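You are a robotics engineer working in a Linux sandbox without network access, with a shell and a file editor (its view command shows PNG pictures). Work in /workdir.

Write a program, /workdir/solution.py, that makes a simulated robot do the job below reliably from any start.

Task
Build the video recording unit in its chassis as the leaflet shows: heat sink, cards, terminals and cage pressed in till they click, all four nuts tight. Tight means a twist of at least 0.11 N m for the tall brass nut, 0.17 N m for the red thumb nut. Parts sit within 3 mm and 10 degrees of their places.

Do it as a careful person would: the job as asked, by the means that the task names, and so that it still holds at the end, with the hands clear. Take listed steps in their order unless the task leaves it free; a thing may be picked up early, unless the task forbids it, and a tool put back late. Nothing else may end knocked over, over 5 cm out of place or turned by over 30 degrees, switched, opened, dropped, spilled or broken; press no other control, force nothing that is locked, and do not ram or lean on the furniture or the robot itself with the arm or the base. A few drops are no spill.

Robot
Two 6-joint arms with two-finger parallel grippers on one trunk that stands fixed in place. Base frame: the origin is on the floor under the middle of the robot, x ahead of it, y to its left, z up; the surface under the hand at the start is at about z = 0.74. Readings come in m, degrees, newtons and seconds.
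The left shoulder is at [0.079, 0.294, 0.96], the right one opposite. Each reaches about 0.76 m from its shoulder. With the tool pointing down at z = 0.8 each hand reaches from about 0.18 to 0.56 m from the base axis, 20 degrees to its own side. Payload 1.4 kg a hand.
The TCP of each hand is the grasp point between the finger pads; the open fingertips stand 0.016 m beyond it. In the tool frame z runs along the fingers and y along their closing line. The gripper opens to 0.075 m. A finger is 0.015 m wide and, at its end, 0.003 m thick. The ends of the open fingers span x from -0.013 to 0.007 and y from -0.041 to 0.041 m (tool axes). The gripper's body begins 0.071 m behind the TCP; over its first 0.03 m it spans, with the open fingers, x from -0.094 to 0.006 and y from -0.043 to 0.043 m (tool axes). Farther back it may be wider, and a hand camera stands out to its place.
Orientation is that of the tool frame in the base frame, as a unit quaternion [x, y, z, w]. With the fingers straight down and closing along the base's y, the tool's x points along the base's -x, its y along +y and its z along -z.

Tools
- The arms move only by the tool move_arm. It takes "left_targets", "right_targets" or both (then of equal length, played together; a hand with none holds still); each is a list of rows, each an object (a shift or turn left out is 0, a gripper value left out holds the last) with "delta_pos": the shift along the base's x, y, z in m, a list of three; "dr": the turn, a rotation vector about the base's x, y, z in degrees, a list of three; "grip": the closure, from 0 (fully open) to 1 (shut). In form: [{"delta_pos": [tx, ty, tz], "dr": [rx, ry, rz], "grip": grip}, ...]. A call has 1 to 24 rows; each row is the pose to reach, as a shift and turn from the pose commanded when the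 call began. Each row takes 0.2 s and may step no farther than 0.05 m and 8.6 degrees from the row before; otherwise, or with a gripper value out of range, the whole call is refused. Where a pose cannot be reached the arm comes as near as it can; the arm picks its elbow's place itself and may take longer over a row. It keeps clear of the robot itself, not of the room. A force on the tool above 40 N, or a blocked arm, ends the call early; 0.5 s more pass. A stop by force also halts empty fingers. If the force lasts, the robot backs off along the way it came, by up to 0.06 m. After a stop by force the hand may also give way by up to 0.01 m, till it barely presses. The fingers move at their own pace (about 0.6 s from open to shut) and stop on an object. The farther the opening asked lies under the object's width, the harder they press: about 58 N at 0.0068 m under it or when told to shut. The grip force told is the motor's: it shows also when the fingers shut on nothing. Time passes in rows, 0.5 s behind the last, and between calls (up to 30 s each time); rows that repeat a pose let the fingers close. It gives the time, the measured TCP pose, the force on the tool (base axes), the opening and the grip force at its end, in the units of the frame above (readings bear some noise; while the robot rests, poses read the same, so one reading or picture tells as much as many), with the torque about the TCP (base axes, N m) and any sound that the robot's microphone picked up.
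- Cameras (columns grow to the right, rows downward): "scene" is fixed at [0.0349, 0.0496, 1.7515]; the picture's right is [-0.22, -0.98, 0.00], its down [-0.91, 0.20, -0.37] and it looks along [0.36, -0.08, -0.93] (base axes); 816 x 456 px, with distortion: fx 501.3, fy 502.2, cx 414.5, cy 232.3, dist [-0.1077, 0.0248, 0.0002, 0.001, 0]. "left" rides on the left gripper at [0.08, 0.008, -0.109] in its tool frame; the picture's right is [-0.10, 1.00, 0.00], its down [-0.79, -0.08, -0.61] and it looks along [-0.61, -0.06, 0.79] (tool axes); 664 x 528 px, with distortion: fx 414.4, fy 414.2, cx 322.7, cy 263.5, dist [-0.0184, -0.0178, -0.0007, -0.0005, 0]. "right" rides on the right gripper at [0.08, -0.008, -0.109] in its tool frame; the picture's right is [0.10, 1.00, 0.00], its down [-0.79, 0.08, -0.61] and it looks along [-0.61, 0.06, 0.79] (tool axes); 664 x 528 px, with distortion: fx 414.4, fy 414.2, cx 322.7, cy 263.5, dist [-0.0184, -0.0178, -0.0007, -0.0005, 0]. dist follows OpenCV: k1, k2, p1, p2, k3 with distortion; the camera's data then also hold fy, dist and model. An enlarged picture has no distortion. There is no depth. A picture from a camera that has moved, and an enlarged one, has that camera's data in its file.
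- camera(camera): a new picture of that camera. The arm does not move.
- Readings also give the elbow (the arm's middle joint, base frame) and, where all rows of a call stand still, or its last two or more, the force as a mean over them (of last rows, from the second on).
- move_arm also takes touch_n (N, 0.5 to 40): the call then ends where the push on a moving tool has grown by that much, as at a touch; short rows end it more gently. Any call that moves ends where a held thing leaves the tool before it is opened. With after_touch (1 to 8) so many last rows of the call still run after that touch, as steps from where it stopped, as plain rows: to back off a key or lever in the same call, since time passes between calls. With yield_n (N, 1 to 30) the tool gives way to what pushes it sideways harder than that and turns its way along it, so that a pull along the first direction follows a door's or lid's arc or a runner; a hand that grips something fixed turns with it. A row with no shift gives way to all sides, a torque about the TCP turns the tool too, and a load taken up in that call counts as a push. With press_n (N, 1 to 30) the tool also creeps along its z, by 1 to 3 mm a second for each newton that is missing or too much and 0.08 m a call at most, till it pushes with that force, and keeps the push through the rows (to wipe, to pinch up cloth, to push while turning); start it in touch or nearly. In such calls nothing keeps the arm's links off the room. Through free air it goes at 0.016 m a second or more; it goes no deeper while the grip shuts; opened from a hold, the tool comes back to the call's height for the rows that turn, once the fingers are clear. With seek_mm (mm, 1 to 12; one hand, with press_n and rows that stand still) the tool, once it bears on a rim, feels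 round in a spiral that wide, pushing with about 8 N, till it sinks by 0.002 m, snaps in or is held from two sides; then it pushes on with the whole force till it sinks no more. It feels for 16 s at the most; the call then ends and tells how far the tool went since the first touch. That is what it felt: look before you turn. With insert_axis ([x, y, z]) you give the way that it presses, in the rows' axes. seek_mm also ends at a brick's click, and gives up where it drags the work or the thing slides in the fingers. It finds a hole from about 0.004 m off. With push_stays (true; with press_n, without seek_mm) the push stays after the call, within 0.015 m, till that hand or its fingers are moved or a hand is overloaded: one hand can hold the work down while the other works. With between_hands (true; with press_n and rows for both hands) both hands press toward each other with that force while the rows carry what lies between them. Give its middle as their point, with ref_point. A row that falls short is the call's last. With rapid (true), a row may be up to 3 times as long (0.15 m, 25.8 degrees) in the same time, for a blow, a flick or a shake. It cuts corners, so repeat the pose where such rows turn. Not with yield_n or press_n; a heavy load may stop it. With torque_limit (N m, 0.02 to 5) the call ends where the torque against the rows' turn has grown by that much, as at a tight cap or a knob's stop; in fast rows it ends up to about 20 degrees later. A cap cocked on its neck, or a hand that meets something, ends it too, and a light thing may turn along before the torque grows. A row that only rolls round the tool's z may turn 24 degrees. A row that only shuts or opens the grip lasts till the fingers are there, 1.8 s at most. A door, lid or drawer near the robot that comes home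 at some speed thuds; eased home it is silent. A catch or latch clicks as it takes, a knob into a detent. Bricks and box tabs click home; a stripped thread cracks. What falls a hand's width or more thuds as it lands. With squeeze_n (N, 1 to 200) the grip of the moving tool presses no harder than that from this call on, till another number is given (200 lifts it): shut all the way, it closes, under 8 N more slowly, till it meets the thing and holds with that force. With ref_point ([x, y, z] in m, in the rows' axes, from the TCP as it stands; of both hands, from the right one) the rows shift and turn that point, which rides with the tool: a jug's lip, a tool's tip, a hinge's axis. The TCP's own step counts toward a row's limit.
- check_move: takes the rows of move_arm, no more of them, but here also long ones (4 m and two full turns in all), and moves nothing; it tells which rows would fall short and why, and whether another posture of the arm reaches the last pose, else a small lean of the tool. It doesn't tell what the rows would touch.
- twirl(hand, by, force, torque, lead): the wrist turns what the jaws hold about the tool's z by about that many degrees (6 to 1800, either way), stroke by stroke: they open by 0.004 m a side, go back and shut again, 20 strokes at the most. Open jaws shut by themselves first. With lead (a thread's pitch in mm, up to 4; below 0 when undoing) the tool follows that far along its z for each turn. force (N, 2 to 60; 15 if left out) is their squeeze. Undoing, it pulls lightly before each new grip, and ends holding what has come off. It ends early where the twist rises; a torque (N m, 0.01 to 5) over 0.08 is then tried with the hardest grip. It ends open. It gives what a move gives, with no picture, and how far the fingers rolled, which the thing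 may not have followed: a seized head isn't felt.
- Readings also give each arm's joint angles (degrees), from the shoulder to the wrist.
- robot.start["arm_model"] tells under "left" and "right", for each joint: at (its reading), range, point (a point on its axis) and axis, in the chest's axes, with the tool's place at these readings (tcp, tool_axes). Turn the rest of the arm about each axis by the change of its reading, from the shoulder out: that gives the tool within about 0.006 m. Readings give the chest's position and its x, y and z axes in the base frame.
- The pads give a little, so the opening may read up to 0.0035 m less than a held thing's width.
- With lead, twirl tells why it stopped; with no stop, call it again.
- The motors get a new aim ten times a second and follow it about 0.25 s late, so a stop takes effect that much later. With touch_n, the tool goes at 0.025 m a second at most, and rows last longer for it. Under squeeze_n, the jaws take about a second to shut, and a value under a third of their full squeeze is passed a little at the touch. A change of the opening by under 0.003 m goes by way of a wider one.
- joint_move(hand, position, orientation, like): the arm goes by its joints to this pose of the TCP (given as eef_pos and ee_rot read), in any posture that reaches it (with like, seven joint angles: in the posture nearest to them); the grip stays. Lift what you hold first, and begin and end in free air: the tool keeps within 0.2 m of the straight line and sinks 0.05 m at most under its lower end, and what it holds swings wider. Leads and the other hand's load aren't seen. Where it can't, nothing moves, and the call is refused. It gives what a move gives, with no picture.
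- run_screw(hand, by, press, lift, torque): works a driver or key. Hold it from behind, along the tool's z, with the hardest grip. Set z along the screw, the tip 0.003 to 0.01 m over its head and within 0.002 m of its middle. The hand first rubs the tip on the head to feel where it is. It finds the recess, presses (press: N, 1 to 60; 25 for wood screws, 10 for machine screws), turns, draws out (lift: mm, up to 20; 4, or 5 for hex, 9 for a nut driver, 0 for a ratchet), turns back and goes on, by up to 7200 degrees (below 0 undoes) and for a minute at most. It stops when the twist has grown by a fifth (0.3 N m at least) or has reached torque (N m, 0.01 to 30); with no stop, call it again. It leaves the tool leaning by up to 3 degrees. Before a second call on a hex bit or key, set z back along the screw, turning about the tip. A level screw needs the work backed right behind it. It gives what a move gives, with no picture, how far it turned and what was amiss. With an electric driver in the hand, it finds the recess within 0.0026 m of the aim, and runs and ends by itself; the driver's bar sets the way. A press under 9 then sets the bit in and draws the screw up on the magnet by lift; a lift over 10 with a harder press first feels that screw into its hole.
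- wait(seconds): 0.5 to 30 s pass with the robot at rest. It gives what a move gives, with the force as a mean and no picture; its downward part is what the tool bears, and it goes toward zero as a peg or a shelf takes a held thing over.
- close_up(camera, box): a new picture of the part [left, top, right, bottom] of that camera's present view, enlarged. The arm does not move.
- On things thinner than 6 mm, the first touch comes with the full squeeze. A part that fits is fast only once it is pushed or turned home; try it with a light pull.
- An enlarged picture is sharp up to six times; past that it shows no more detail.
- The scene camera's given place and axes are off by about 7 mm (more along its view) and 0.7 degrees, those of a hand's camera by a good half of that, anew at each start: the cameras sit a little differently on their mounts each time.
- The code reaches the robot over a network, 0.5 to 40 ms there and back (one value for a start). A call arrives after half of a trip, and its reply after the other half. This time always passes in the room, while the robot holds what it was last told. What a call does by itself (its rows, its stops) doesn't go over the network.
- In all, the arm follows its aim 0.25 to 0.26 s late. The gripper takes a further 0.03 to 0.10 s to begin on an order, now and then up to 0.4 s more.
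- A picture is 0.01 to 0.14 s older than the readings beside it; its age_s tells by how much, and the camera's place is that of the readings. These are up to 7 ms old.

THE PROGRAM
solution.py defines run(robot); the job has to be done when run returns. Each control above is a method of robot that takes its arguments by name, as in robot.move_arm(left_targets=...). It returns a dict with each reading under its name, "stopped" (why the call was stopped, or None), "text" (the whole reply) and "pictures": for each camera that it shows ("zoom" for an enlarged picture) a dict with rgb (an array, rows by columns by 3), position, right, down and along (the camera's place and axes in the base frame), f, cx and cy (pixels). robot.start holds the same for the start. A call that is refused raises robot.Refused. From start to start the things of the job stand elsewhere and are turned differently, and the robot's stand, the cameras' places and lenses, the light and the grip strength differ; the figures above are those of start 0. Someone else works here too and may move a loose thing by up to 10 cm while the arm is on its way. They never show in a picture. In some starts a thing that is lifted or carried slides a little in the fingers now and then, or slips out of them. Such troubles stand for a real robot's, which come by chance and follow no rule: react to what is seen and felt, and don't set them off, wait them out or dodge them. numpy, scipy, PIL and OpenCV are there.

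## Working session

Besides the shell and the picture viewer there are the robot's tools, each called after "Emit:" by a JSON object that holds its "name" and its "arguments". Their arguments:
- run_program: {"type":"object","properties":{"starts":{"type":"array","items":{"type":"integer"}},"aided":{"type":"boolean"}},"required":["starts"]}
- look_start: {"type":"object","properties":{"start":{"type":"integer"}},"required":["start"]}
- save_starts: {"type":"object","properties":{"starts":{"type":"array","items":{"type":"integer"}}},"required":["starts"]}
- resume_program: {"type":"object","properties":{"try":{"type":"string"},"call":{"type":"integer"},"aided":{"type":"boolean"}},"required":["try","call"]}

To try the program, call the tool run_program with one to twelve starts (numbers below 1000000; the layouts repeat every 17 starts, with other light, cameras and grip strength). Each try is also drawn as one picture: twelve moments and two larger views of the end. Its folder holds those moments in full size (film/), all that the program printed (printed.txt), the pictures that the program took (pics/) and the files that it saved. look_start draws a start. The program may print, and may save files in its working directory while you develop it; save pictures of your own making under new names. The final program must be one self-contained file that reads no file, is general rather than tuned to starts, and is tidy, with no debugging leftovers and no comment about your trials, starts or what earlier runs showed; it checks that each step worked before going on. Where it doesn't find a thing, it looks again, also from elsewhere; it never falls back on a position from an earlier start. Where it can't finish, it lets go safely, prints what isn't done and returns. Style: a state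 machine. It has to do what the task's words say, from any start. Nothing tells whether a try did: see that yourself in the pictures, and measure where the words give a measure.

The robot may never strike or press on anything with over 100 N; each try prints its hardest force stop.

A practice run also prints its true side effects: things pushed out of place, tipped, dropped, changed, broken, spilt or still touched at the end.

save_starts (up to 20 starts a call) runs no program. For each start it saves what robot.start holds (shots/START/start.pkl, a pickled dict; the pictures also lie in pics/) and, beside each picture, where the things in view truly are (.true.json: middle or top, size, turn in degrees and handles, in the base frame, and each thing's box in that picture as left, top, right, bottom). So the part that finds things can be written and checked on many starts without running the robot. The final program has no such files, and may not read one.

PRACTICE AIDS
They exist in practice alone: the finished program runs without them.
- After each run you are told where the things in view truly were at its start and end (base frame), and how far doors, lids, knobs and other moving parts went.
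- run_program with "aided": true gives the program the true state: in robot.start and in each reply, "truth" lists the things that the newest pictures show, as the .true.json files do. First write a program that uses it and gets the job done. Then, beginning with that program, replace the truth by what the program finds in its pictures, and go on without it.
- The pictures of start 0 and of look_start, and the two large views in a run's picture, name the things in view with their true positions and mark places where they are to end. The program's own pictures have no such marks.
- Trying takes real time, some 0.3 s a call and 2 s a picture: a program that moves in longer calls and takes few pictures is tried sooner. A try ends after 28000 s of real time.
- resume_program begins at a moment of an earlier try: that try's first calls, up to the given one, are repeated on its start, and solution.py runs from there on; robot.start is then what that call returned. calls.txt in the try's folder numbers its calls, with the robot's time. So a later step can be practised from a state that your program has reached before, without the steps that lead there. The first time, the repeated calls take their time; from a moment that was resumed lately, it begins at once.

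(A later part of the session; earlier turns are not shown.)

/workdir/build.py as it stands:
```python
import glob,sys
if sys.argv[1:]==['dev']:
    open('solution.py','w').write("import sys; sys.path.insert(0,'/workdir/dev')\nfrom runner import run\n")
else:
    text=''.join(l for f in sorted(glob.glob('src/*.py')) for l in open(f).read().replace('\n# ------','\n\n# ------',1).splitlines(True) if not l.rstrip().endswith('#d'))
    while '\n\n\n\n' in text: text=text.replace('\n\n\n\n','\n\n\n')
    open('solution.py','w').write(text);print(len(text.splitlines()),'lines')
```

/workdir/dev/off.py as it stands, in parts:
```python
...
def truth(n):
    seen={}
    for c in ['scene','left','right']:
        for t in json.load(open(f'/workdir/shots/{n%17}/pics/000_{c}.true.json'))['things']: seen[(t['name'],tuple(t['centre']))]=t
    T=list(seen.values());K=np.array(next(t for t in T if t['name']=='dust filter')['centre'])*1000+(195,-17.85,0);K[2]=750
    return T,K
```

View /workdir/tmp/a.png

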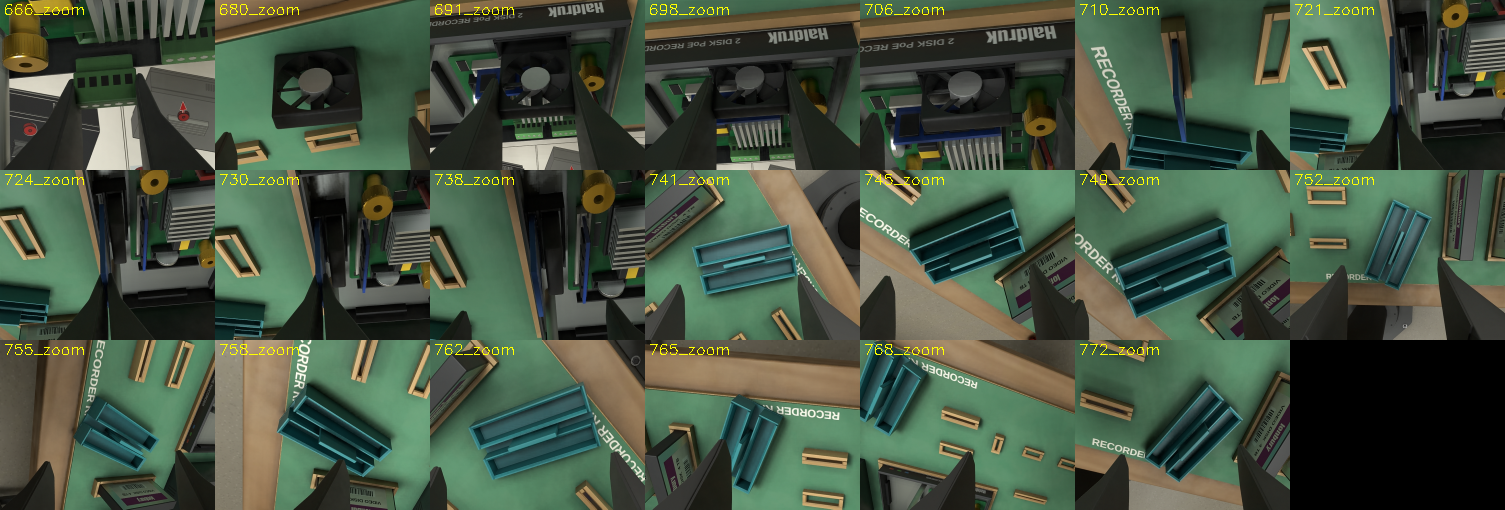

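View /workdir/tmp/b.png

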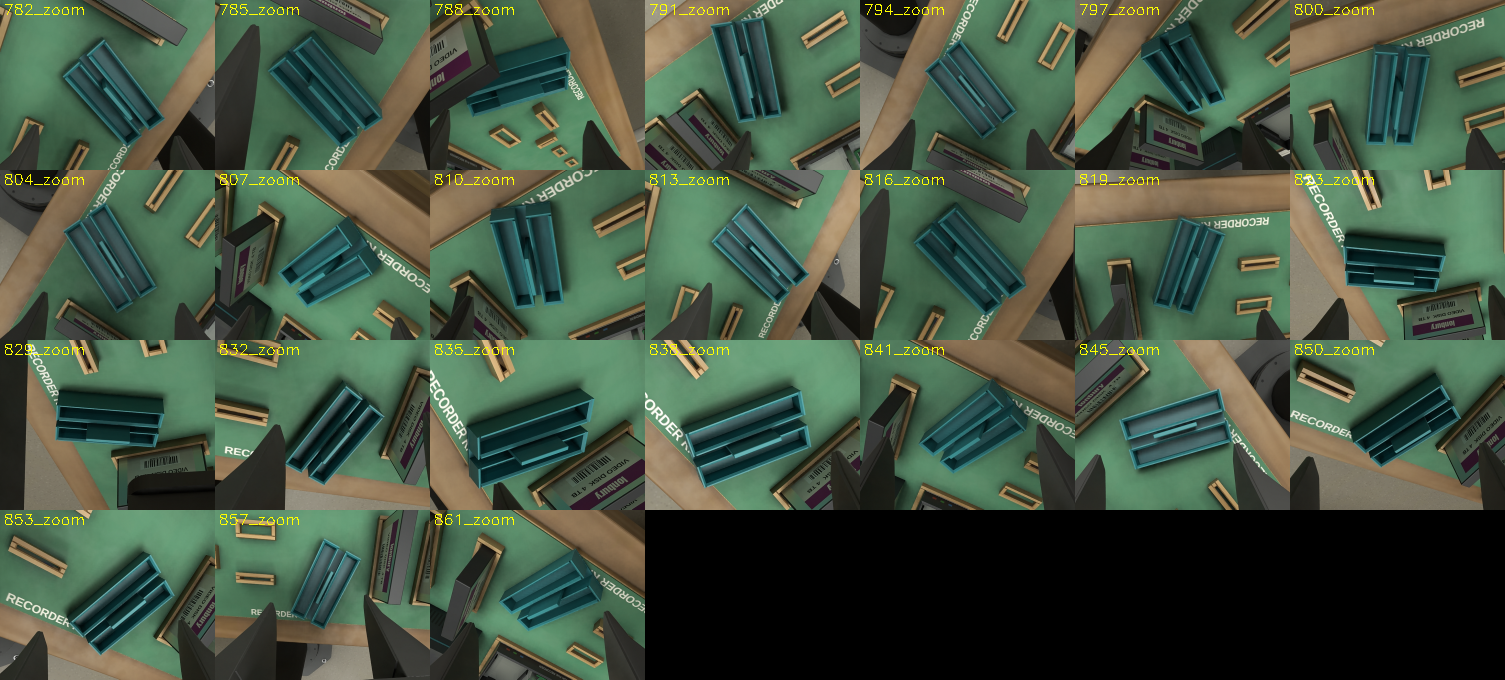

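```bash
cd /workdir; cat src/k_plan.py; cat dev/pt.py; cat dev/off.py
```

```text
# ---------------------------------------------------------------------------------------------- choosing grasps

# Where each part may be gripped: closing axis, the box between the two faces, and what such a grip costs extra.
HANDLES = {
    "board": [(1, (-12, 6), (-30, -18), (2, 14.7), 0), (0, (-12, 6), (-30, -18), (2, 14.7), 0.5),
              (1, (-12, 12), (37.8, 46.2), (2, 8.6), 7), (0, (-42.2, -33.8), (-16, 16), (2, 8.7), 7)],
    "brass nut": [(1, (-0.5, 0.5), (-8, 8), (13.5, 21.5), 0)],
    "red nut": [(1, (-0.5, 0.5), (-12, 12), (5.5, 13.5), 0)],
    "coin cell": [(1, (-7.5, 7.5), (-1.6, 1.6), (2, 19), 0)],
    "heat sink": [(1, (-16, 16), (-16, 16), (0, 18.3), 0), (0, (-16, 16), (-16, 16), (0, 18.3), 0.7)],
    "power card": [(1, (-8, 8), (-5, 5), (10.8, 28.8), 0), (0, (-21, 21), (-1, 1), (0, 32), 0.5)],
    "memory card": [(1, (-1, 1), (-27, 27), (0, 28), 0.5), (0, (-2.2, 2.2), (-12, 12), (10, 25), 0)],
    "terminal": [(1, (-5, 5), (-12, 12), (6, 18), 0), (0, (-5, 5), (-12, 12), (6, 18), 0)],
    "fan": [(1, (-5, 5), (-20, 20), (0, 40), 0), (0, (-5, 5), (-20, 20), (0, 40), 0.5)],
    "filter": [(1, (-1.5, 1.5), (-20, 20), (0, 56), 0.5), (0, (-1.5, 1.5), (-15, 15), (42, 56), 0)],
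    "cage": [(1, (-22, 22), (-1.9, 1.9), (20, 40), 0), (1, (-20, 20), (-27, 27), (5, 22), 2)],
    "disk": [(1, (-25, 25), (-7.5, 7.5), (40, 70), 0)],
    "lid": [(0, (-14, 14), (-24, 24), (66, 83), 0)]}
# More handles, for parts that lie awkwardly.
SPARE_HANDLES = {
    "brass nut": [(2, (-4, 4), (-4, 4), (0, 22), 2)], "red nut": [(2, (-4, 4), (-4, 4), (0, 14), 2)],
    "coin cell": [(0, (-10, 10), (-1.6, 1.6), (9.5, 10.5), 2)], "heat sink": [(2, (-16, 16), (-16, 16), (0, 18.3), 1)],
    "power card": [(2, (-12, 12), (-1, 1), (0, 32), 1)], "memory card": [(2, (-1, 1), (-14, 14), (0, 28), 1)],
    "terminal": [(2, (-3, 3), (-11, 11), (0, 18), 1)], "filter": [(2, (-1.5, 1.5), (-14, 14), (0, 56), 1)],
    "disk": [(2, (-25, 25), (-7.5, 7.5), (0, 70), 2), (1, (20, 50), (-7.5, 7.5), (40, 70), 2)]}
# The axes that may point up when a part is laid down on the way, and the holders that keep it upright.
RESTS = {"board": [Z], "brass nut": [Z, X, -Z], "red nut": [Z, X, -Z], "coin cell": [Y], "heat sink": [Z, X, Y],
         "power card": [Y], "memory card": [X], "terminal": [Z, X, Y], "fan": [Z, X], "filter": [X], "cage": [Z, Y],
         "disk": [X], "lid": [Z]}
STANDS = {"power card": ["power card"], "memory card": ["memory card"], "coin cell": ["coin cell"], "filter": ["filter"],
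          "disk": ["disk a", "disk b"]}
LEAST_ROOM, REGRASP = 0.2, 6.0
# The levels of the fingertips on the lid's ribs, the middle of those ribs and the point between the lid's holes.
LID_GRIPS, LID_RIBS, LID_HOLES = (69.0, 71.5), at(0, 0, 76), at(0, POSTS[0][1], SHOULDER_Z - LID_Z)


class Grips:
    """Tool poses in a part's frame, with their widths and costs. Those of a group have the same orientation.
    Bold grips are more, and they make do with narrower margins."""

    def __init__(self, kind, bold, poses, width, cost, group):
        self.poses, self.width, self.cost, self.group = map(np.array, (poses, width, cost, group))
        self.first = np.flatnonzero(np.diff(self.group, prepend=-1))
        self.bold, self.release_gap, self.leeway = (True, 0.2, 1.0) if bold else (False, 0.8, LEEWAY)
        self.pick_gap = 6.0 if kind == "lid" else 1.5 if bold else 3.0

    def least(self, values):
        return np.minimum.reduceat(values, self.first)

    def shell(self, side, width, rough):
        return hand_shell(side, width, rough) * np.float32([1, 1, 1, 0.35 if self.bold else 1])


@functools.lru_cache(2)
def grips_of(kind, bold=False):
    """All ways to lay the finger pads on a handle. A wide patch of contact is cheap
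    if it lies near the part's middle and well inside the pads."""
    rows, depths, ample = [], (3, 4.5) * bold + (6, 8, 10, 12.5, 15, 18, 22, 27), 5.2 if "nut" in kind else 3.6
    for axis, *ranges, extra in HANDLES[kind] + SPARE_HANDLES.get(kind, []) * bold:
        closing, start = np.eye(3)[axis], -Z if axis < 2 else X
        face = np.array(list(itertools.product(*([np.mean(r)] if k == axis else np.linspace(*r, int(np.ptp(r)) + 1)
                                                 for k, r in enumerate(ranges)))))
        middle = face.mean(0)
        for sign, turn in itertools.product((1, -1), range(0, 360, 3 if axis < 2 else 9)):
            z = spin(turn * closing) @ start
            if z[2] > -0.4 and kind in ALWAYS_UPRIGHT or turn and kind == "coin cell" and axis == 1:
                continue
            R = np.array([np.cross(sign * closing, z), sign * closing, z]).T
            local = (face - middle) @ R
            places = np.array([(x, 0, local[:, 2].min() + depth - 16) for depth in depths for x in (-6, -3, 0, 3, 6, 10, 14)])
            if kind == "lid":
                lowest = ((places[:, None] + FINGER_TIP) @ R[2]).min(1) + middle[2]
                places = np.vstack([places + (level - lowest[:, None]) * R[2] for level in LID_GRIPS])[::2]
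            x, z = (local[:, k] - places[:, k, None] for k in (0, 2))
            inside = np.min([FINGER_FRONT - x, 16 - z, 0.755 * (x - FINGER[0][1] - 0.87 * (z - 16)), z + 13.5], 0)
            on, margin = inside > 1.5 - 0.9 * bold, np.sort(inside, 1)[:, -min(8, len(face) // 2)]
            count = np.maximum(on.sum(1), 1)
            centre = on @ face / count[:, None]
            spread = np.sqrt(np.maximum(on @ (face ** 2).sum(1) / count - (centre ** 2).sum(1), 1e-6))
            off, rim = np.linalg.norm(np.cross(centre - middle, start), axis=1), np.abs((on * x).sum(1) / count + 2)
            cost = (2.6 / spread) ** 2 + (off / 7) ** 2 + (rim / 9) ** 2 + (np.maximum(ample - margin, 0) / 1.3) ** 2
            group = rows[-1][3] + 1 if rows else 0
            rows += [(pose(middle + R @ p, R), np.ptp(ranges[axis]), extra + c, group) for p, c in zip(places, cost) if c < 4.5 + 5.5 * bold]
    return Grips(kind, bold, *zip(*rows))


def twins(kind, T):
    """The poses in which a part looks just as at T. The side that is up counts as its top."""
    middle = MODELS[kind].middle
    if kind not in ROUND:
        poses = np.array([T @ pose(middle - S @ middle, S) for S in SYMMETRIES.get(kind, HALF_TURN[:1])])
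        return poses[poses[:, 2, 2] > poses[:, 2, 2].max() - 0.4]
    poses = np.array([T @ turned(HERE, a * ROUND[kind], middle) for a in range(360)])
    if kind == "coin cell":
        return poses[::3]
    if abs(T[2, 2]) > 0.94:
        return poses[::10]
    level = np.abs(poses[:180, 2, 1]).argmin()
    return poses[(level + np.add.outer((0, 180), (0, -12, 12, -24, 24, -36, 36)).ravel()) % 360]


def like(kind, T, other):
    """The pose nearest to another one in which a part looks just as at T."""
    if kind not in ROUND:
        return min(twins(kind, T), key=lambda twin: gap(twin, other)[1])
    middle, axis, now = MODELS[kind].middle, T[:3, :3] @ ROUND[kind], other[:3, :3] @ ROUND[kind]
    R = spin(swing(now, axis if axis @ now > 0 or kind != "coin cell" else -axis)) @ other[:3, :3]
    return pose(apply(T, middle) - R @ middle, R)


def slack(poses, point, tilts, lifts=(0,), axes=(X, Y)):
    """The poses, also tilted about a point and raised, and what each of these departures costs (a column)."""
    turns = [0 * X] + [sign * a * axis for a in tilts for axis in axes for sign in (1, -1)]
    ways = list(itertools.product(poses, turns, lifts))
    return (np.array([shifted(turned(T, turn, point), lift * Z) for T, turn, lift in ways]),
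            np.array([[0.7 * np.linalg.norm(turn) + 0.6 * lift] for _, turn, lift in ways]))


def behind_trunk(arm, tools):
    """Whether the trunk stands between the hand's camera and the fingertips."""
    tools = arm.kit @ tools
    eye, tip = (tools @ arm.mount)[..., :3, 3] + 20 * Z, tools[..., :3, 3]
    return (eye[..., 0] < TRUNK_EDGE[0]) & (np.cross(tip - eye, at(TRUNK_EDGE[0], 0, TRUNK_EDGE[1] + 5) - eye)[..., 1] < 0)


def posture_cost(arm, tools, least=LEEWAY):
    """Joints near their limits, a leaning hand and a camera that looks along the table or at the trunk all cost."""
    spare = arm.reach(tools)
    lean, sight = (np.degrees(np.arccos(np.clip(-tools[..., 2, :3] @ axis, -1, 1))) for axis in (Z, arm.mount[:3, 2]))
    cost = (np.maximum(12 - spare, 0) / 5.5) ** 2 + (lean / 60) ** 2 + (np.maximum(sight - 55, 0) / 16) ** 2
    cost += 4 * np.maximum(LEEWAY - spare, 0) + 4 * behind_trunk(arm, tools)
    return np.where((spare > least) & (lean < 70), cost, np.inf)


def room_cost(room):
    return np.where(room > LEAST_ROOM, (np.maximum(3 - room, 0) / 1.4) ** 2, np.inf)


class Site:
    """What it costs an arm to hold a part at any of some poses, and lift above them, with each grip.
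    The costs start as lower bounds."""

    def __init__(self, arm, relief, grips, poses, gap_, wanted=True, extra=0.0, lift=0.0):
        self.arm, self.relief, self.grips, self.poses, self.gap = arm, relief, grips, poses, gap_
        self.base = np.full((len(poses), len(grips.cost)), np.inf)
        for row, T, more in zip(self.base, poses, np.broadcast_to(extra, self.base.shape)):
            tools = T @ grips.poses[grips.first]
            slope = np.degrees(np.arcsin(np.abs(tools[:, 2, 1]).clip(0, 1)))
            rough = np.where((slope < 32) & (leeway(arm.readings(tools)) > -6) & (tools[:, 2, 2] < -0.3), (slope / 16) ** 2, np.inf)
            some = np.flatnonzero(np.isfinite(rough[grips.group]) & wanted)
            row[some] = posture_cost(arm, T @ grips.poses[some], grips.leeway) + rough[grips.group[some]] + more[some]
            if lift:
                row[some] += np.clip(1 - arm.reach(shifted(T, lift * Z) @ grips.poses[some]), 0, 12)
        self.cost, self.sure = self.base.copy(), ~np.isfinite(self.base)
        self.measure(*np.nonzero(~self.sure), True)

    def measure(self, k, i, rough=False):
        for width in np.unique(self.grips.width[i]):
            some = (self.grips.width[i] == width) & ~self.sure[k, i]
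            a, b = k[some], i[some]
            room = self.relief.room(self.poses[a] @ self.grips.poses[b], self.grips.shell(self.arm.side, width + 2 * self.gap, rough))
            self.cost[a, b] = self.base[a, b] + room_cost(room)
            self.sure[a, b] = not rough


class InHand:
    """Stands for the site where a part was taken: only the grips nearest to the one that holds it are open."""

    def __init__(self, arm, grips):
        self.grips, self.poses = grips, [HERE]
        self.cost = np.full((1, len(grips.cost)), np.inf)
        self.sure = np.ones(self.cost.shape, bool)
        if arm.load:
            tools = np.array([inv(T) @ arm.T for T in twins(arm.load.kind, arm.T @ arm.load.T)])[:, None, :3]
            apart = (((tools - grips.poses[:, :3]) * (30, 30, 30, 1)) ** 2).sum((2, 3))
            self.cost[0, apart.argmin(1)[apart.min(1) < apart.min() + 4]] = 0

    def measure(self, k, i):
        pass


def cheapest(sites, extra=0.0, bound=np.inf):
    """The cheapest grip that serves at all the sites: its cost, its number and the part's pose at each site."""
    for batch in range(20, 400, 10):
        total = sites[0].grips.cost + extra + sum(site.cost.min(0) for site in sites)
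        best = np.argsort(total)[:batch]
        best = best[total[best] < bound]
        choices = [site.cost[:, best].argmin(0) for site in sites]
        sure = np.all([site.sure[k, best] for site, k in zip(sites, choices)], 0)
        if not len(best):
            break
        n = sure.argmax()
        if sure[n] and total[best[n]] < total[best[0]] + 0.3:
            return total[best[n]], best[n], [site.poses[k[n]] for site, k in zip(sites, choices)]
        for site, k in zip(sites, choices):
            site.measure(k, best)
    return np.inf, None, None


def on_ground(model, R):
    """The pose with that orientation in which the part touches z = 0 with its middle over the origin."""
    return pose(-(R @ model.middle) * (1, 1, 0) - (model.corners @ R[2]).min() * Z, R)


def free_places(relief, corners, hollow, rng):
    """Frames on level ground, spread over the table, in which the outline of some corners meets nothing.
    A hollow part may stand over low things."""
    level = np.min([ground(FIELD + 9 * d) for d in (X, -X, Y, -Y)], 0)
    blocked = (relief.height(FIELD, 5) > level + 0.5) | (FIELD[..., 0] < TABLE_FRONT + 15) | (FIELD[..., 0] > MAT[0][1] + 20)
    blocked = blocked + 1e4 * (relief.height(FIELD, 5) > 45)
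    reach = int(np.linalg.norm(corners[:, :2], axis=1).max() / FIELD_CELL) + 1
    places = []
    for R in (spin(a * Z) for a in range(0, 360, 15)):
        foot = np.zeros((2 * reach + 1,) * 2, np.float32)
        outline = cv2.convexHull(np.round((corners @ R.T)[:, 1::-1] / FIELD_CELL + reach).astype(np.int32))
        cv2.drawContours(foot, [outline], 0, 1e-4 if hollow else 1, -1)
        cv2.drawContours(foot, [outline], 0, 1, 1)
        free = cv2.filter2D(np.pad(np.float32(blocked), 1, constant_values=1), -1, foot, borderType=cv2.BORDER_REPLICATE)[1:-1, 1:-1] < 0.5
        margin = np.minimum(cv2.distanceTransform(np.uint8(free), cv2.DIST_L2, 3), 4)[free]
        spots = FIELD[free][np.argsort(rng.random(len(margin)) - margin)]
        spots = spots[np.unique(np.floor(spots[:, 0] / 25) * 100 + np.floor(spots[:, 1] / 25), return_index=True)[1]]
        places += [pose(spot + ground(spot) * Z, R) for spot in spots]
    return rng.permutation(np.reshape(places, (-1, 4, 4)))


class Rest:
    """One way of putting a part down, and the places (frames on the ground) where there is room for it."""

    def __init__(self, kind, relief, rng, up=None, holder=None):
        model, R = MODELS[kind], np.eye(3) if holder else spin(swing(up, Z))
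        self.model, self.holder, self.T = model, holder, on_ground(model, R)
        angles = np.array([(0, 0, 0)] + [a * axis for axis in (X, Y) for a in (-6, -3, 3, 6)], float)
        angles = angles[:1] if model.radius > 45 else angles * (0.7 if holder else 1)
        self.leans = np.array([on_ground(model, spin(a) @ R) for a in angles])
        self.leans[:, :2, 3] *= not holder
        self.lean_costs = (np.linalg.norm(angles, axis=1, keepdims=True) / (3 if holder else 5)) ** 2
        if holder:
            self.places = np.array([pose((*HOLDERS[holder][0], 0), R) for R in HALF_TURN])
            if (relief.height(self.places[:1, :3, 3]) > 1).any():
                self.places = self.places[:0]
            return
        self.places = free_places(relief, apply(self.T, model.corners), kind == "lid", rng)[:450]

    def ground_costs(self, grips):
        """For each grip: what the ground and the part itself make it cost to take the part up, and to put it down."""
        costs = []
        for T in self.leans:
            tools, cost = T @ grips.poses, np.full(len(grips.cost), np.inf)
            for width in np.unique(grips.width):
                some = (grips.width == width) & (np.abs(tools[:, 2, 1]) < 0.02) & (tools[:, 2, 2] < -0.3)
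                shell = grips.shell("left", width, True)
                cost[some] = room_cost((tools[some, 2, :3] @ shell[:, :3].T - shell[:, 3]).min(1) + tools[some, 2, 3])
            costs.append(cost)
        up, relief = np.full(len(grips.cost), np.inf), Relief([(self.model, self.T)], alone=True)
        for width, rough in itertools.product(np.unique(grips.width), (True, False)):
            some = (grips.width == width) & np.isfinite(costs[0] if rough else up)
            up[some] = room_cost(relief.room(self.T @ grips.poses[some], grips.shell("left", width + 2 * grips.pick_gap, rough)))
        return up, np.min(costs + self.lean_costs, 0)

    def place_costs(self, arm, relief, grips, useful):
        """Rough costs for each place and each useful group of grips."""
        costs = np.full((len(self.places), len(grips.first)), np.inf)
        for k in range(0, len(self.places), 50):
            tools = self.places[k:k + 50, None] @ self.T @ grips.poses[grips.first[useful]]
            some = posture_cost(arm, tools)
            free = np.isfinite(some)
            tools = tools[free]
            tools[:, 2, 3] += 6
            some[free] += np.where(relief.room(tools, hand_shell(arm.side, 30, True)[::5]) > 0, 0, np.inf)
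            costs[k:k + 50, useful] = some
        return costs


class Move:
    """An arm takes a part at start, with the tool at pick, and holds it with the tool at grip (both in the part's
    frame). It carries the part to end: its seat, a holder or the ground. Let go there, the part comes to rest."""

    def __init__(self, side, grips, number, thing, start, end, onto, rest):
        self.side, self.grip, self.width = side, grips.poses[number], grips.width[number]
        self.start, self.end, self.onto, self.rest = like(thing.kind, thing.T, start), end, onto, rest
        self.pick = inv(self.start) @ start @ self.grip

    def turn_back(self, load, origin):
        """Makes this a move that returns a held part to where it was taken."""
        holders = [name for name in STANDS.get(load.kind, ()) if np.linalg.norm(origin[:2, 3] - HOLDERS[name][0]) < 5]
        self.grip, self.end, self.rest, self.onto = inv(load.T), origin, origin, (holders + ["ground"])[0]


def rests_of(kind, before, relief, rng):
    """The ways to put a part down. The holder that it stood in before is none of them."""
    rests = [Rest(kind, relief, rng, up=up) for up in RESTS[kind]]
    rests += [Rest(kind, before, rng, holder=name) for name in STANDS.get(kind, ())]
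    return [rest for rest in rests if len(rest.places)]


def plan(bench, arms, thing, seat, prices, rng):
    """The next move that brings a part toward its seat. prices: extra costs for each arm, a regrasp and a direct move."""
    least, move = plan_with(grips_of(thing.kind), bench, arms, thing, seat, prices, rng)
    if least > 20:
        cost, other = plan_with(grips_of(thing.kind, True), bench, arms, thing, seat, prices, rng)
        if cost + 7 < least:
            return cost + 7, other
    return least, move


def plan_with(grips, bench, arms, thing, goal, prices, rng):
    kind, relief, loose = thing.kind, bench.relief(thing), grips.bold and goal.fastening != "thread"
    if kind == "lid":
        starts, askew = slack([thing.T], apply(thing.T, LID_RIBS), (4, 8, 12, 16) * loose, axes=[thing.T[:3, 1]])
    else:
        starts, askew = slack(twins(kind, thing.T), thing.middle, (4,) * loose)
    goals, awry = slack(twins(kind, pose(goal.place)), goal.place + LID_HOLES * (kind == "lid"), (3,) * loose,
                        (0, min(goal.depth - 2.5, 6))[:1 + (loose and not goal.fastening)])
    if kind == "memory card":
        awry = awry + (np.maximum(np.degrees(np.arccos(-grips.poses[:, 2, 2].clip(-1, 1))) - 38, 0) / 6) ** 2
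    pick = {side: Site(arm, bench.relief(), grips, starts, grips.pick_gap, extra=prices[side] + askew)
            if thing in bench.things else InHand(arm, grips) for side, arm in arms.items()}
    seat = {side: Site(arm, relief, grips, goals, grips.release_gap, extra=awry, lift=goal.headroom) for side, arm in arms.items()}
    least, move = np.inf, None
    for side in arms:
        cost, number, poses = cheapest([pick[side], seat[side]], prices["direct"], least)
        if cost < least:
            least, move = cost, Move(side, grips, number, thing, *poses, "seat", pose(goal.place))
    debug(f"  direct {least:.1f}; pick", [round(cheapest([s])[0], 1) for s in pick.values()], "seat", [round(cheapest([s])[0], 1) for s in seat.values()])  #d
    step = prices["regrasp"]
    if least < step + 3:
        return least, move
    rests = rests_of(kind, bench.relief(), relief, rng)
    grounds = [rest.ground_costs(grips) for rest in rests]
    tables = [{side: rest.place_costs(arm, relief, grips, np.isfinite(grips.least(down))) for side, arm in arms.items()}
              for rest, (_, down) in zip(rests, grounds)]

    def over_places(table, costs):
        return np.min([(table[side] + grips.least(grips.cost + costs[side])).min(1) for side in arms], 0)

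    onward = {side: np.full(len(grips.cost), np.inf) for side in arms}
    for again in range(3):
        ahead = [over_places(table, {side: up + np.minimum(seat[side].cost.min(0), onward[side]) for side in arms})
                 for table, (up, _) in zip(tables, grounds)]
        for side in arms if again < 2 and rests else ():
            onward[side] = step + prices["delay"] + np.min([down + (table[side] + value[:, None]).min(0)[grips.group]
                                              for table, value, (_, down) in zip(tables, ahead, grounds)], 0)
    offers = sorted((total, n, j) for n, (table, value, (_, down)) in enumerate(zip(tables, ahead, grounds))
                    for j, total in enumerate(step + value + over_places(table, {s: down + pick[s].cost.min(0) for s in arms})))
    good = 0
    for total, n, j in offers[:70]:
        if total > least - 0.5 or good >= 12:
            break
        rest, (up, down) = rests[n], grounds[n]
        place, first, then = rest.places[j], (np.inf, None), np.inf
        for side, arm in arms.items():
            site = Site(arm, relief, grips, place @ rest.leans, grips.pick_gap, np.isfinite(down + pick[side].cost.min(0)), rest.lean_costs)
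            cost, number, poses = cheapest([pick[side], site], bound=min(first[0], least - step))
            if cost < first[0]:
                first = cost, Move(side, grips, number, thing, *poses, rest.holder or "ground", place @ rest.T)
        for side, arm in arms.items() if first[1] else ():
            site = Site(arm, relief, grips, (place @ rest.T)[None], grips.pick_gap, np.isfinite(up), 0.5 * (side != first[1].side))
            then = min(then, cheapest([site, seat[side]], up, then)[0])
            then = min(then, cheapest([site], up + onward[side], then)[0])
        good += np.isfinite(then)
        if first[0] + step + then < least:
            least, move = first[0] + step + then, first[1]
    return least, move
"""Offline planner test: pt.py 0,1,2 [kinds] [v]"""
import sys; sys.path.insert(0,'/workdir/dev')
from off import *
from builtins import print
def bench_of(n):
    f=f'runs/012_start{n}/end.pkl'
    if not os.path.exists(f): f=sorted(glob.glob(f'runs/019_start{n}/states/*next_step.pkl'))[0]
    job=restore(f);b=job.bench;T,K=truth(n)
    for a in job.arms.values(): a.wary=0
    for t in list(b.things):
        if t.kind!='red nut' and t.kind not in KEPT_IN.values() and min([verdict(S,t.kind,t.T,x,K)[0] for x in T if KIND.get(x['name'])==t.kind],default=0)>25: b.things.remove(t)
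    if n==3: b.things.append(Thing('red nut',pose((-281,-148,-10)),None))
    if n==13: b.things.append(Thing('red nut',pose((-272,-200,-10)),None))
    return job,b,K
def upto(n,k):
    job,b,K=bench_of(n)
    for seat in LEAFLET[:k]:
        if b.loose(seat.kind): th=b.loose(seat.kind)[0];th.T=pose(seat.place);th.seated=True
    return job,b
PR=dict(left=0,right=0,regrasp=6,direct=0,delay=1)
if __name__=='__main__':
    only=sys.argv[2].split(',') if len(sys.argv)>2 and sys.argv[2] else None;V=len(sys.argv)>3
    S.debug=lambda *a:out.append(' '.join(map(str,a)).replace('np.float64','').replace('  ','')) if V else None
    for n in map(int,sys.argv[1].split(',')):
        job,b,K=bench_of(n);rng=np.random.default_rng(0);t0=time.time();line=[]
        for i,seat in enumerate(LEAFLET):
            kind=seat.kind
            if not b.loose(kind): line.append(kind[:4]+'?');continue
            th=b.loose(kind)[0];out=[];worst=0
            for k in range(6 if not only or str(i) in only else 0):
                c,m=plan(b,job.arms,th,seat,dict(PR,delay=1+4*k),rng);worst=max(worst,c)
                if m is None: out.append('FAIL at %s up %s'%(th.middle.round(),th.T[2,:3]));break
                A,E=m.start@m.pick,m.end@m.grip
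                out.append('%.0f%s w%d %d>%d%s'%(c,m.side[0]+('~%d'%angle(m.end[:3,2],Z) if m.onto=='seat' and kind not in ROUND and angle(m.end[:3,2],Z)%90>1 else ''),m.width,angle(A[:3,2],-Z),angle(E[:3,2],-Z),(' e%d/%d s%d'%(job.arms[m.side].readings(A)[2],job.arms[m.side].readings(E)[2],angle((E@job.arms[m.side].mount)[:3,2],-Z)))+(' ask%d'%angle(m.pick[:3,1],m.grip[:3,1]))*(angle(m.pick[:3,1],m.grip[:3,1])>1)+('' if m.onto=='seat' else ' '+m.onto[:4]+str(m.end[:2,3].round()))))
                if m.onto=='seat': break
                th.T=m.rest
            th.T=pose(seat.place);th.seated=True
            if out and (worst>float(os.environ.get('OVER',9)) or only): line.append(f'{i}'+kind[:4]+'['+'; '.join(out)+']')
        print('==',n,(K-(560,-13,750)).round()[:2],*line,'%.0fs'%(time.time()-t0),flush=True)
import sys,time,json,os; sys.path.insert(0,'/workdir/dev')
import runner
from runner import *
globals().update({k:v for k,v in S.__dict__.items() if not k.startswith('_') and k!='run'})
S.debug=lambda *a:print(*a);S.snap=S.trace=lambda *a:None
from data import KIND,verdict
def truth(n):
    seen={}
    for c in ['scene','left','right']:
        for t in json.load(open(f'/workdir/shots/{n%17}/pics/000_{c}.true.json'))['things']: seen[(t['name'],tuple(t['centre']))]=t
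    T=list(seen.values());K=np.array(next(t for t in T if t['name']=='dust filter')['centre'])*1000+(195,-17.85,0);K[2]=750
    return T,K
```

```bash
cd /workdir; python build.py dev >/dev/null; cat dev/runner.py | head -80; ls runs/030_start99/states | grep next_step; python - <<'E'
import sys; sys.path.insert(0,'/workdir/dev')
from off import *
from builtins import print
T,K=truth(14);print(K)
for t in T: print(t['name'],t.get('centre'),t.get('yaw_deg',t.get('turn')),[k for k in t if k not in('name','centre')][:0])
print(T[0])
E
grep -n -A14 "== cage" runs/030_start99/debug.txt | cut -c1-200; cp tmp/final_032.py solution.py
```

```text
"""Runs the src modules with debugging output, state pickles and resume."""
from dbg import *
import os,time,io,json,traceback
S=load()
from data import KIND
CFG=json.load(open('/workdir/dev/cfg.json'))
class Spy:
    def __init__(s,r): s.r=r;s.start=r.start;s.Refused=r.Refused;s.n=0;s.pics=0;s.t=r.start.get('t',0);s.truth={};s.see(r.start)
    job=None
    def kit(s,j):
        k=S.inv(j.bench.trunk)[:3,3]-(560,-13,750);return np.r_[np.round(k[:2]/50)*50,0]+(560,-12.85,750)
    def see(s,x):
        s.t=x.get('t',s.t)
        if x.get('truth'): s.last_truth=x['truth']
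    def __getattr__(s,k):
        def f(**kw):
            s.n+=1;x=getattr(s.r,k)(**kw);s.see(x);s.pics+=k in('camera','close_up')
            odd=[l for l in x['text'].split('\n') if l.strip() and not l.startswith(('left_','right_','chest','t:','left joints allow','right joints allow','stops so far','heard'))]
            if k not in('camera','close_up') and odd: debug('  !!',k,odd[0][:150])
            s.last=x
            if x.get('truth') and k=='close_up' and s.job and s.job.todo and s.job.state.value in('align','lower','inspect','locate','approach','reach_nut'):
                j=s.job;T=[t for t in x['truth'] if KIND.get(t['name'])==j.todo[0].kind];f=[t for t in x['truth'] if t['name']=='dust filter']
                for t in T[:2]: debug('     true',np.round(1000*np.array(t['centre'])-s.kit(j),1).tolist(),'yaw',t['yaw'],'tilt',t['tilt'],np.round(1000*np.array(t['foot_top_z'])-750).tolist())
            return x
        return f
SPY=None;LOG=None;NS=[0]
def debug(*a):
    print('%4d %6.1f'%(SPY.n,SPY.t),*a,file=LOG,flush=True)
def snap(name,view,items,covers=()):
    NS[0]+=1;os.makedirs('snaps',exist_ok=True)
    im=draw(S,view,items,covers);cv2.putText(im,'%d %s'%(SPY.n,name),(4,24),0,.8,(255,255,255),2)
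    Image.fromarray(im).save('snaps/%04d_%03d.jpg'%(SPY.n,NS[0]%1000),quality=82)
    if CFG.get('keep'):
        v=dict(rgb=cv2.imencode('.jpg',view.rgb,[1,97])[1],f=view.f,centre=view.centre,T=view.T,name=name,items=[T for m,T in items],kinds=[next((k for k,x in S.MODELS.items() if x is m),None) for m,T in items])
        pickle.dump(v,open('snaps/%04d_%03d.pkl'%(SPY.n,NS[0]%1000),'wb'))
TRACE=[]
def trace(arm,aims): CFG.get('keep') and TRACE.append(dict(n=SPY.n,side=arm.side,aims=np.array([S.joints(arm.side,T) for T in aims]),q=arm.q,force=arm.force,moment=arm.moment,width=arm.width,told=SPY.last[arm.side+'_joint angles']))
S.print=lambda *a:None;S.debug=debug;S.snap=snap;S.trace=trace
class P(pickle.Pickler):
    def persistent_id(s,o): return 'robot' if o is SPY else None
def dump(job,path):
    c=None
    if job.bench: c,job.bench.cache=job.bench.cache,{}
    with open(path,'wb') as f: P(f).dump(job)
    if job.bench: job.bench.cache=c
def restore(path,robot=None):
    class U(pickle.Unpickler):
        def persistent_load(s,k): return robot
    return U(open(path,'rb')).load()
def run(robot):
    global SPY,LOG
    SPY=Spy(robot);LOG=open('debug.txt','w');os.makedirs('states',exist_ok=True);S.SPY=SPY
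    if SPY.t>0:
        CFG.update(CFG.get('by',{}).get(os.getcwd().split('start')[-1],{}))
        job=restore(CFG['resume'],SPY);SPY.n=int(os.path.basename(CFG['resume']).split('_')[0])
    else: job=S.Job(SPY)
    SPY.job=job
    if CFG.get('hook'): exec(open(CFG['hook']).read(),dict(S.__dict__,S=S,job=job,SPY=SPY,CFG=CFG))
    n=0
    skipped=[]
    while job.state is not S.State.DONE:
        if job.state.value in('next_step','plan','locate','reach_nut','search','recover','give_up'): dump(job,'states/%04d_%s.pkl'%(SPY.n,job.state.value))
        if CFG.get('until') and eval(CFG['until'],dict(S.__dict__,job=job,n=n,t=SPY.t)): break
        t0=time.process_time();st=job.state
        try: job.step()
        except Exception:
            debug('CRASH',traceback.format_exc());print(traceback.format_exc()[-400:])
            job.state=S.State.DONE if st in(S.State.GIVE_UP,S.State.FINISH) or not job.bench else S.State.GIVE_UP
        n+=1
        if st is S.State.GIVE_UP and job.state is S.State.FINISH and not job.arm.load and CFG.get('go_on',1) and job.todo[0].kind!='board':
            job.now.thing and setattr(job.now.thing,'seated',True);skipped.append(job.todo.pop(0).kind);job.state=S.State.NEXT_STEP
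        if time.process_time()-t0>6: debug('  slow',st.value,'%.1f'%(time.process_time()-t0))
    print('skipped',skipped,'left',[x.kind for x in job.todo]);debug('skipped',skipped,'left',[x.kind for x in job.todo])
    pickle.dump(TRACE,open('trace.pkl','wb'));dump(job,'end.pkl');debug('end',job.state.value,'pics',SPY.pics,'cpu %.0f'%time.process_time())
    print('calls',SPY.n,'t',SPY.t,'pics',SPY.pics)
0061_next_step.pkl
0093_next_step.pkl
0316_next_step.pkl
0433_next_step.pkl
0466_next_step.pkl
0489_next_step.pkl
0547_next_step.pkl
0588_next_step.pkl
0619_next_step.pkl
0661_next_step.pkl
0690_next_step.pkl
0726_next_step.pkl
0762_next_step.pkl
0849_next_step.pkl
0933_next_step.pkl
1008_next_step.pkl
1140_next_step.pkl
1252_next_step.pkl
[560.   -62.85 750.  ]
main board [0.592, 0.167, 0.765] None []
coin cell [0.389, 0.015, 0.76] None []
cooling fan [0.325, 0.145, 0.77] None []
dust filter [0.365, -0.045, 0.778] None []
video disk [0.4, -0.22, 0.785] None []
video disk [0.4, -0.285, 0.785] None []
recorder lid [0.568, -0.288, 0.791] None []
tall brass nut [0.495, 0.21, 0.761] None []
tall brass nut [0.319, -0.041, 0.761] None []
heat sink [0.43, 0.286, 0.749] None []
memory card [0.485, 0.105, 0.764] None []
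power card [0.434, 0.121, 0.755] None []
alarm terminal [0.344, 0.225, 0.759] None []
alarm terminal [0.434, 0.08, 0.759] None []
disk cage [0.361, -0.141, 0.77] None []
red thumb nut [0.292, -0.387, 0.749] None []
{'name': 'main board', 'centre': [0.592, 0.167, 0.765], 'size': [0.108, 0.094, 0.015], 'yaw': -90.0, 'tilt': 0, 'foot_top_z': [0.758, 0.773], 'box': [501, 312, 587, 367]}
520: 726 1219.3 == cage [  0. -60.   6.]
521- 726 1219.3   direct 1.8; pick [np.float64(1.0), np.float64(1.4)] seat [np.float64(15.1), np.float64(0.4)]
522- 726 1219.3 plan 1.8 right w4 lean 18>18 onto seat [-198.  -79.   20.] > [  0. -60.   6.]
523- 730 1230.9      true [-200.0, -78.2, 20.0] yaw 67.0 tilt 0 [0.0, 40.0]
524- 730 1230.9   register 0.57 n392 shift 1.2 miss [ 0.7 -1.6 -0.4  0.2 -0.2  0.1] 
525- 730 1230.9   seen 0.62 c0.79 s0.97 moved 0.8 0.3
526- 732 1234.7    settle [ 1.5 -0.4 -0.8] 0.2
527- 733 1235.6    settle [-0.2 -0.2 -0.4] 0.2
528- 734 1236.9   at grip: miss [ 0.6 -0.8  0.5] 0.1 force [0.1 0.3 1.6]
529- 735 1237.8   closed: width 3.0 of 3.8 squeeze 54.6 miss [ 0.5 -0.7  0.9]
530- 737 1240.2    settle [-0.3  0.  -1.6] 0.2
531- 741 1245.0      true [-5.0, -61.2, 57.0] yaw 90.0 tilt 0 [37.0, 78.0]
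532- 741 1245.0   register 0.51 n562 shift 1.1 miss [ 0.7  0.  -0.5 -0.1  0.1 -0. ] 
533- 741 1245.0   held 0.57/0.57 e151/153 from anchor [-0.4  0.   0.5  0.2 -0.2  0.2] 
534- 743 1248.3 UNSTEADY right [-0.   0.1 -0.5  0.1  0.  -0. ] [ 1.6  0.3  0.9  0.1 -0.2  0. ]
```

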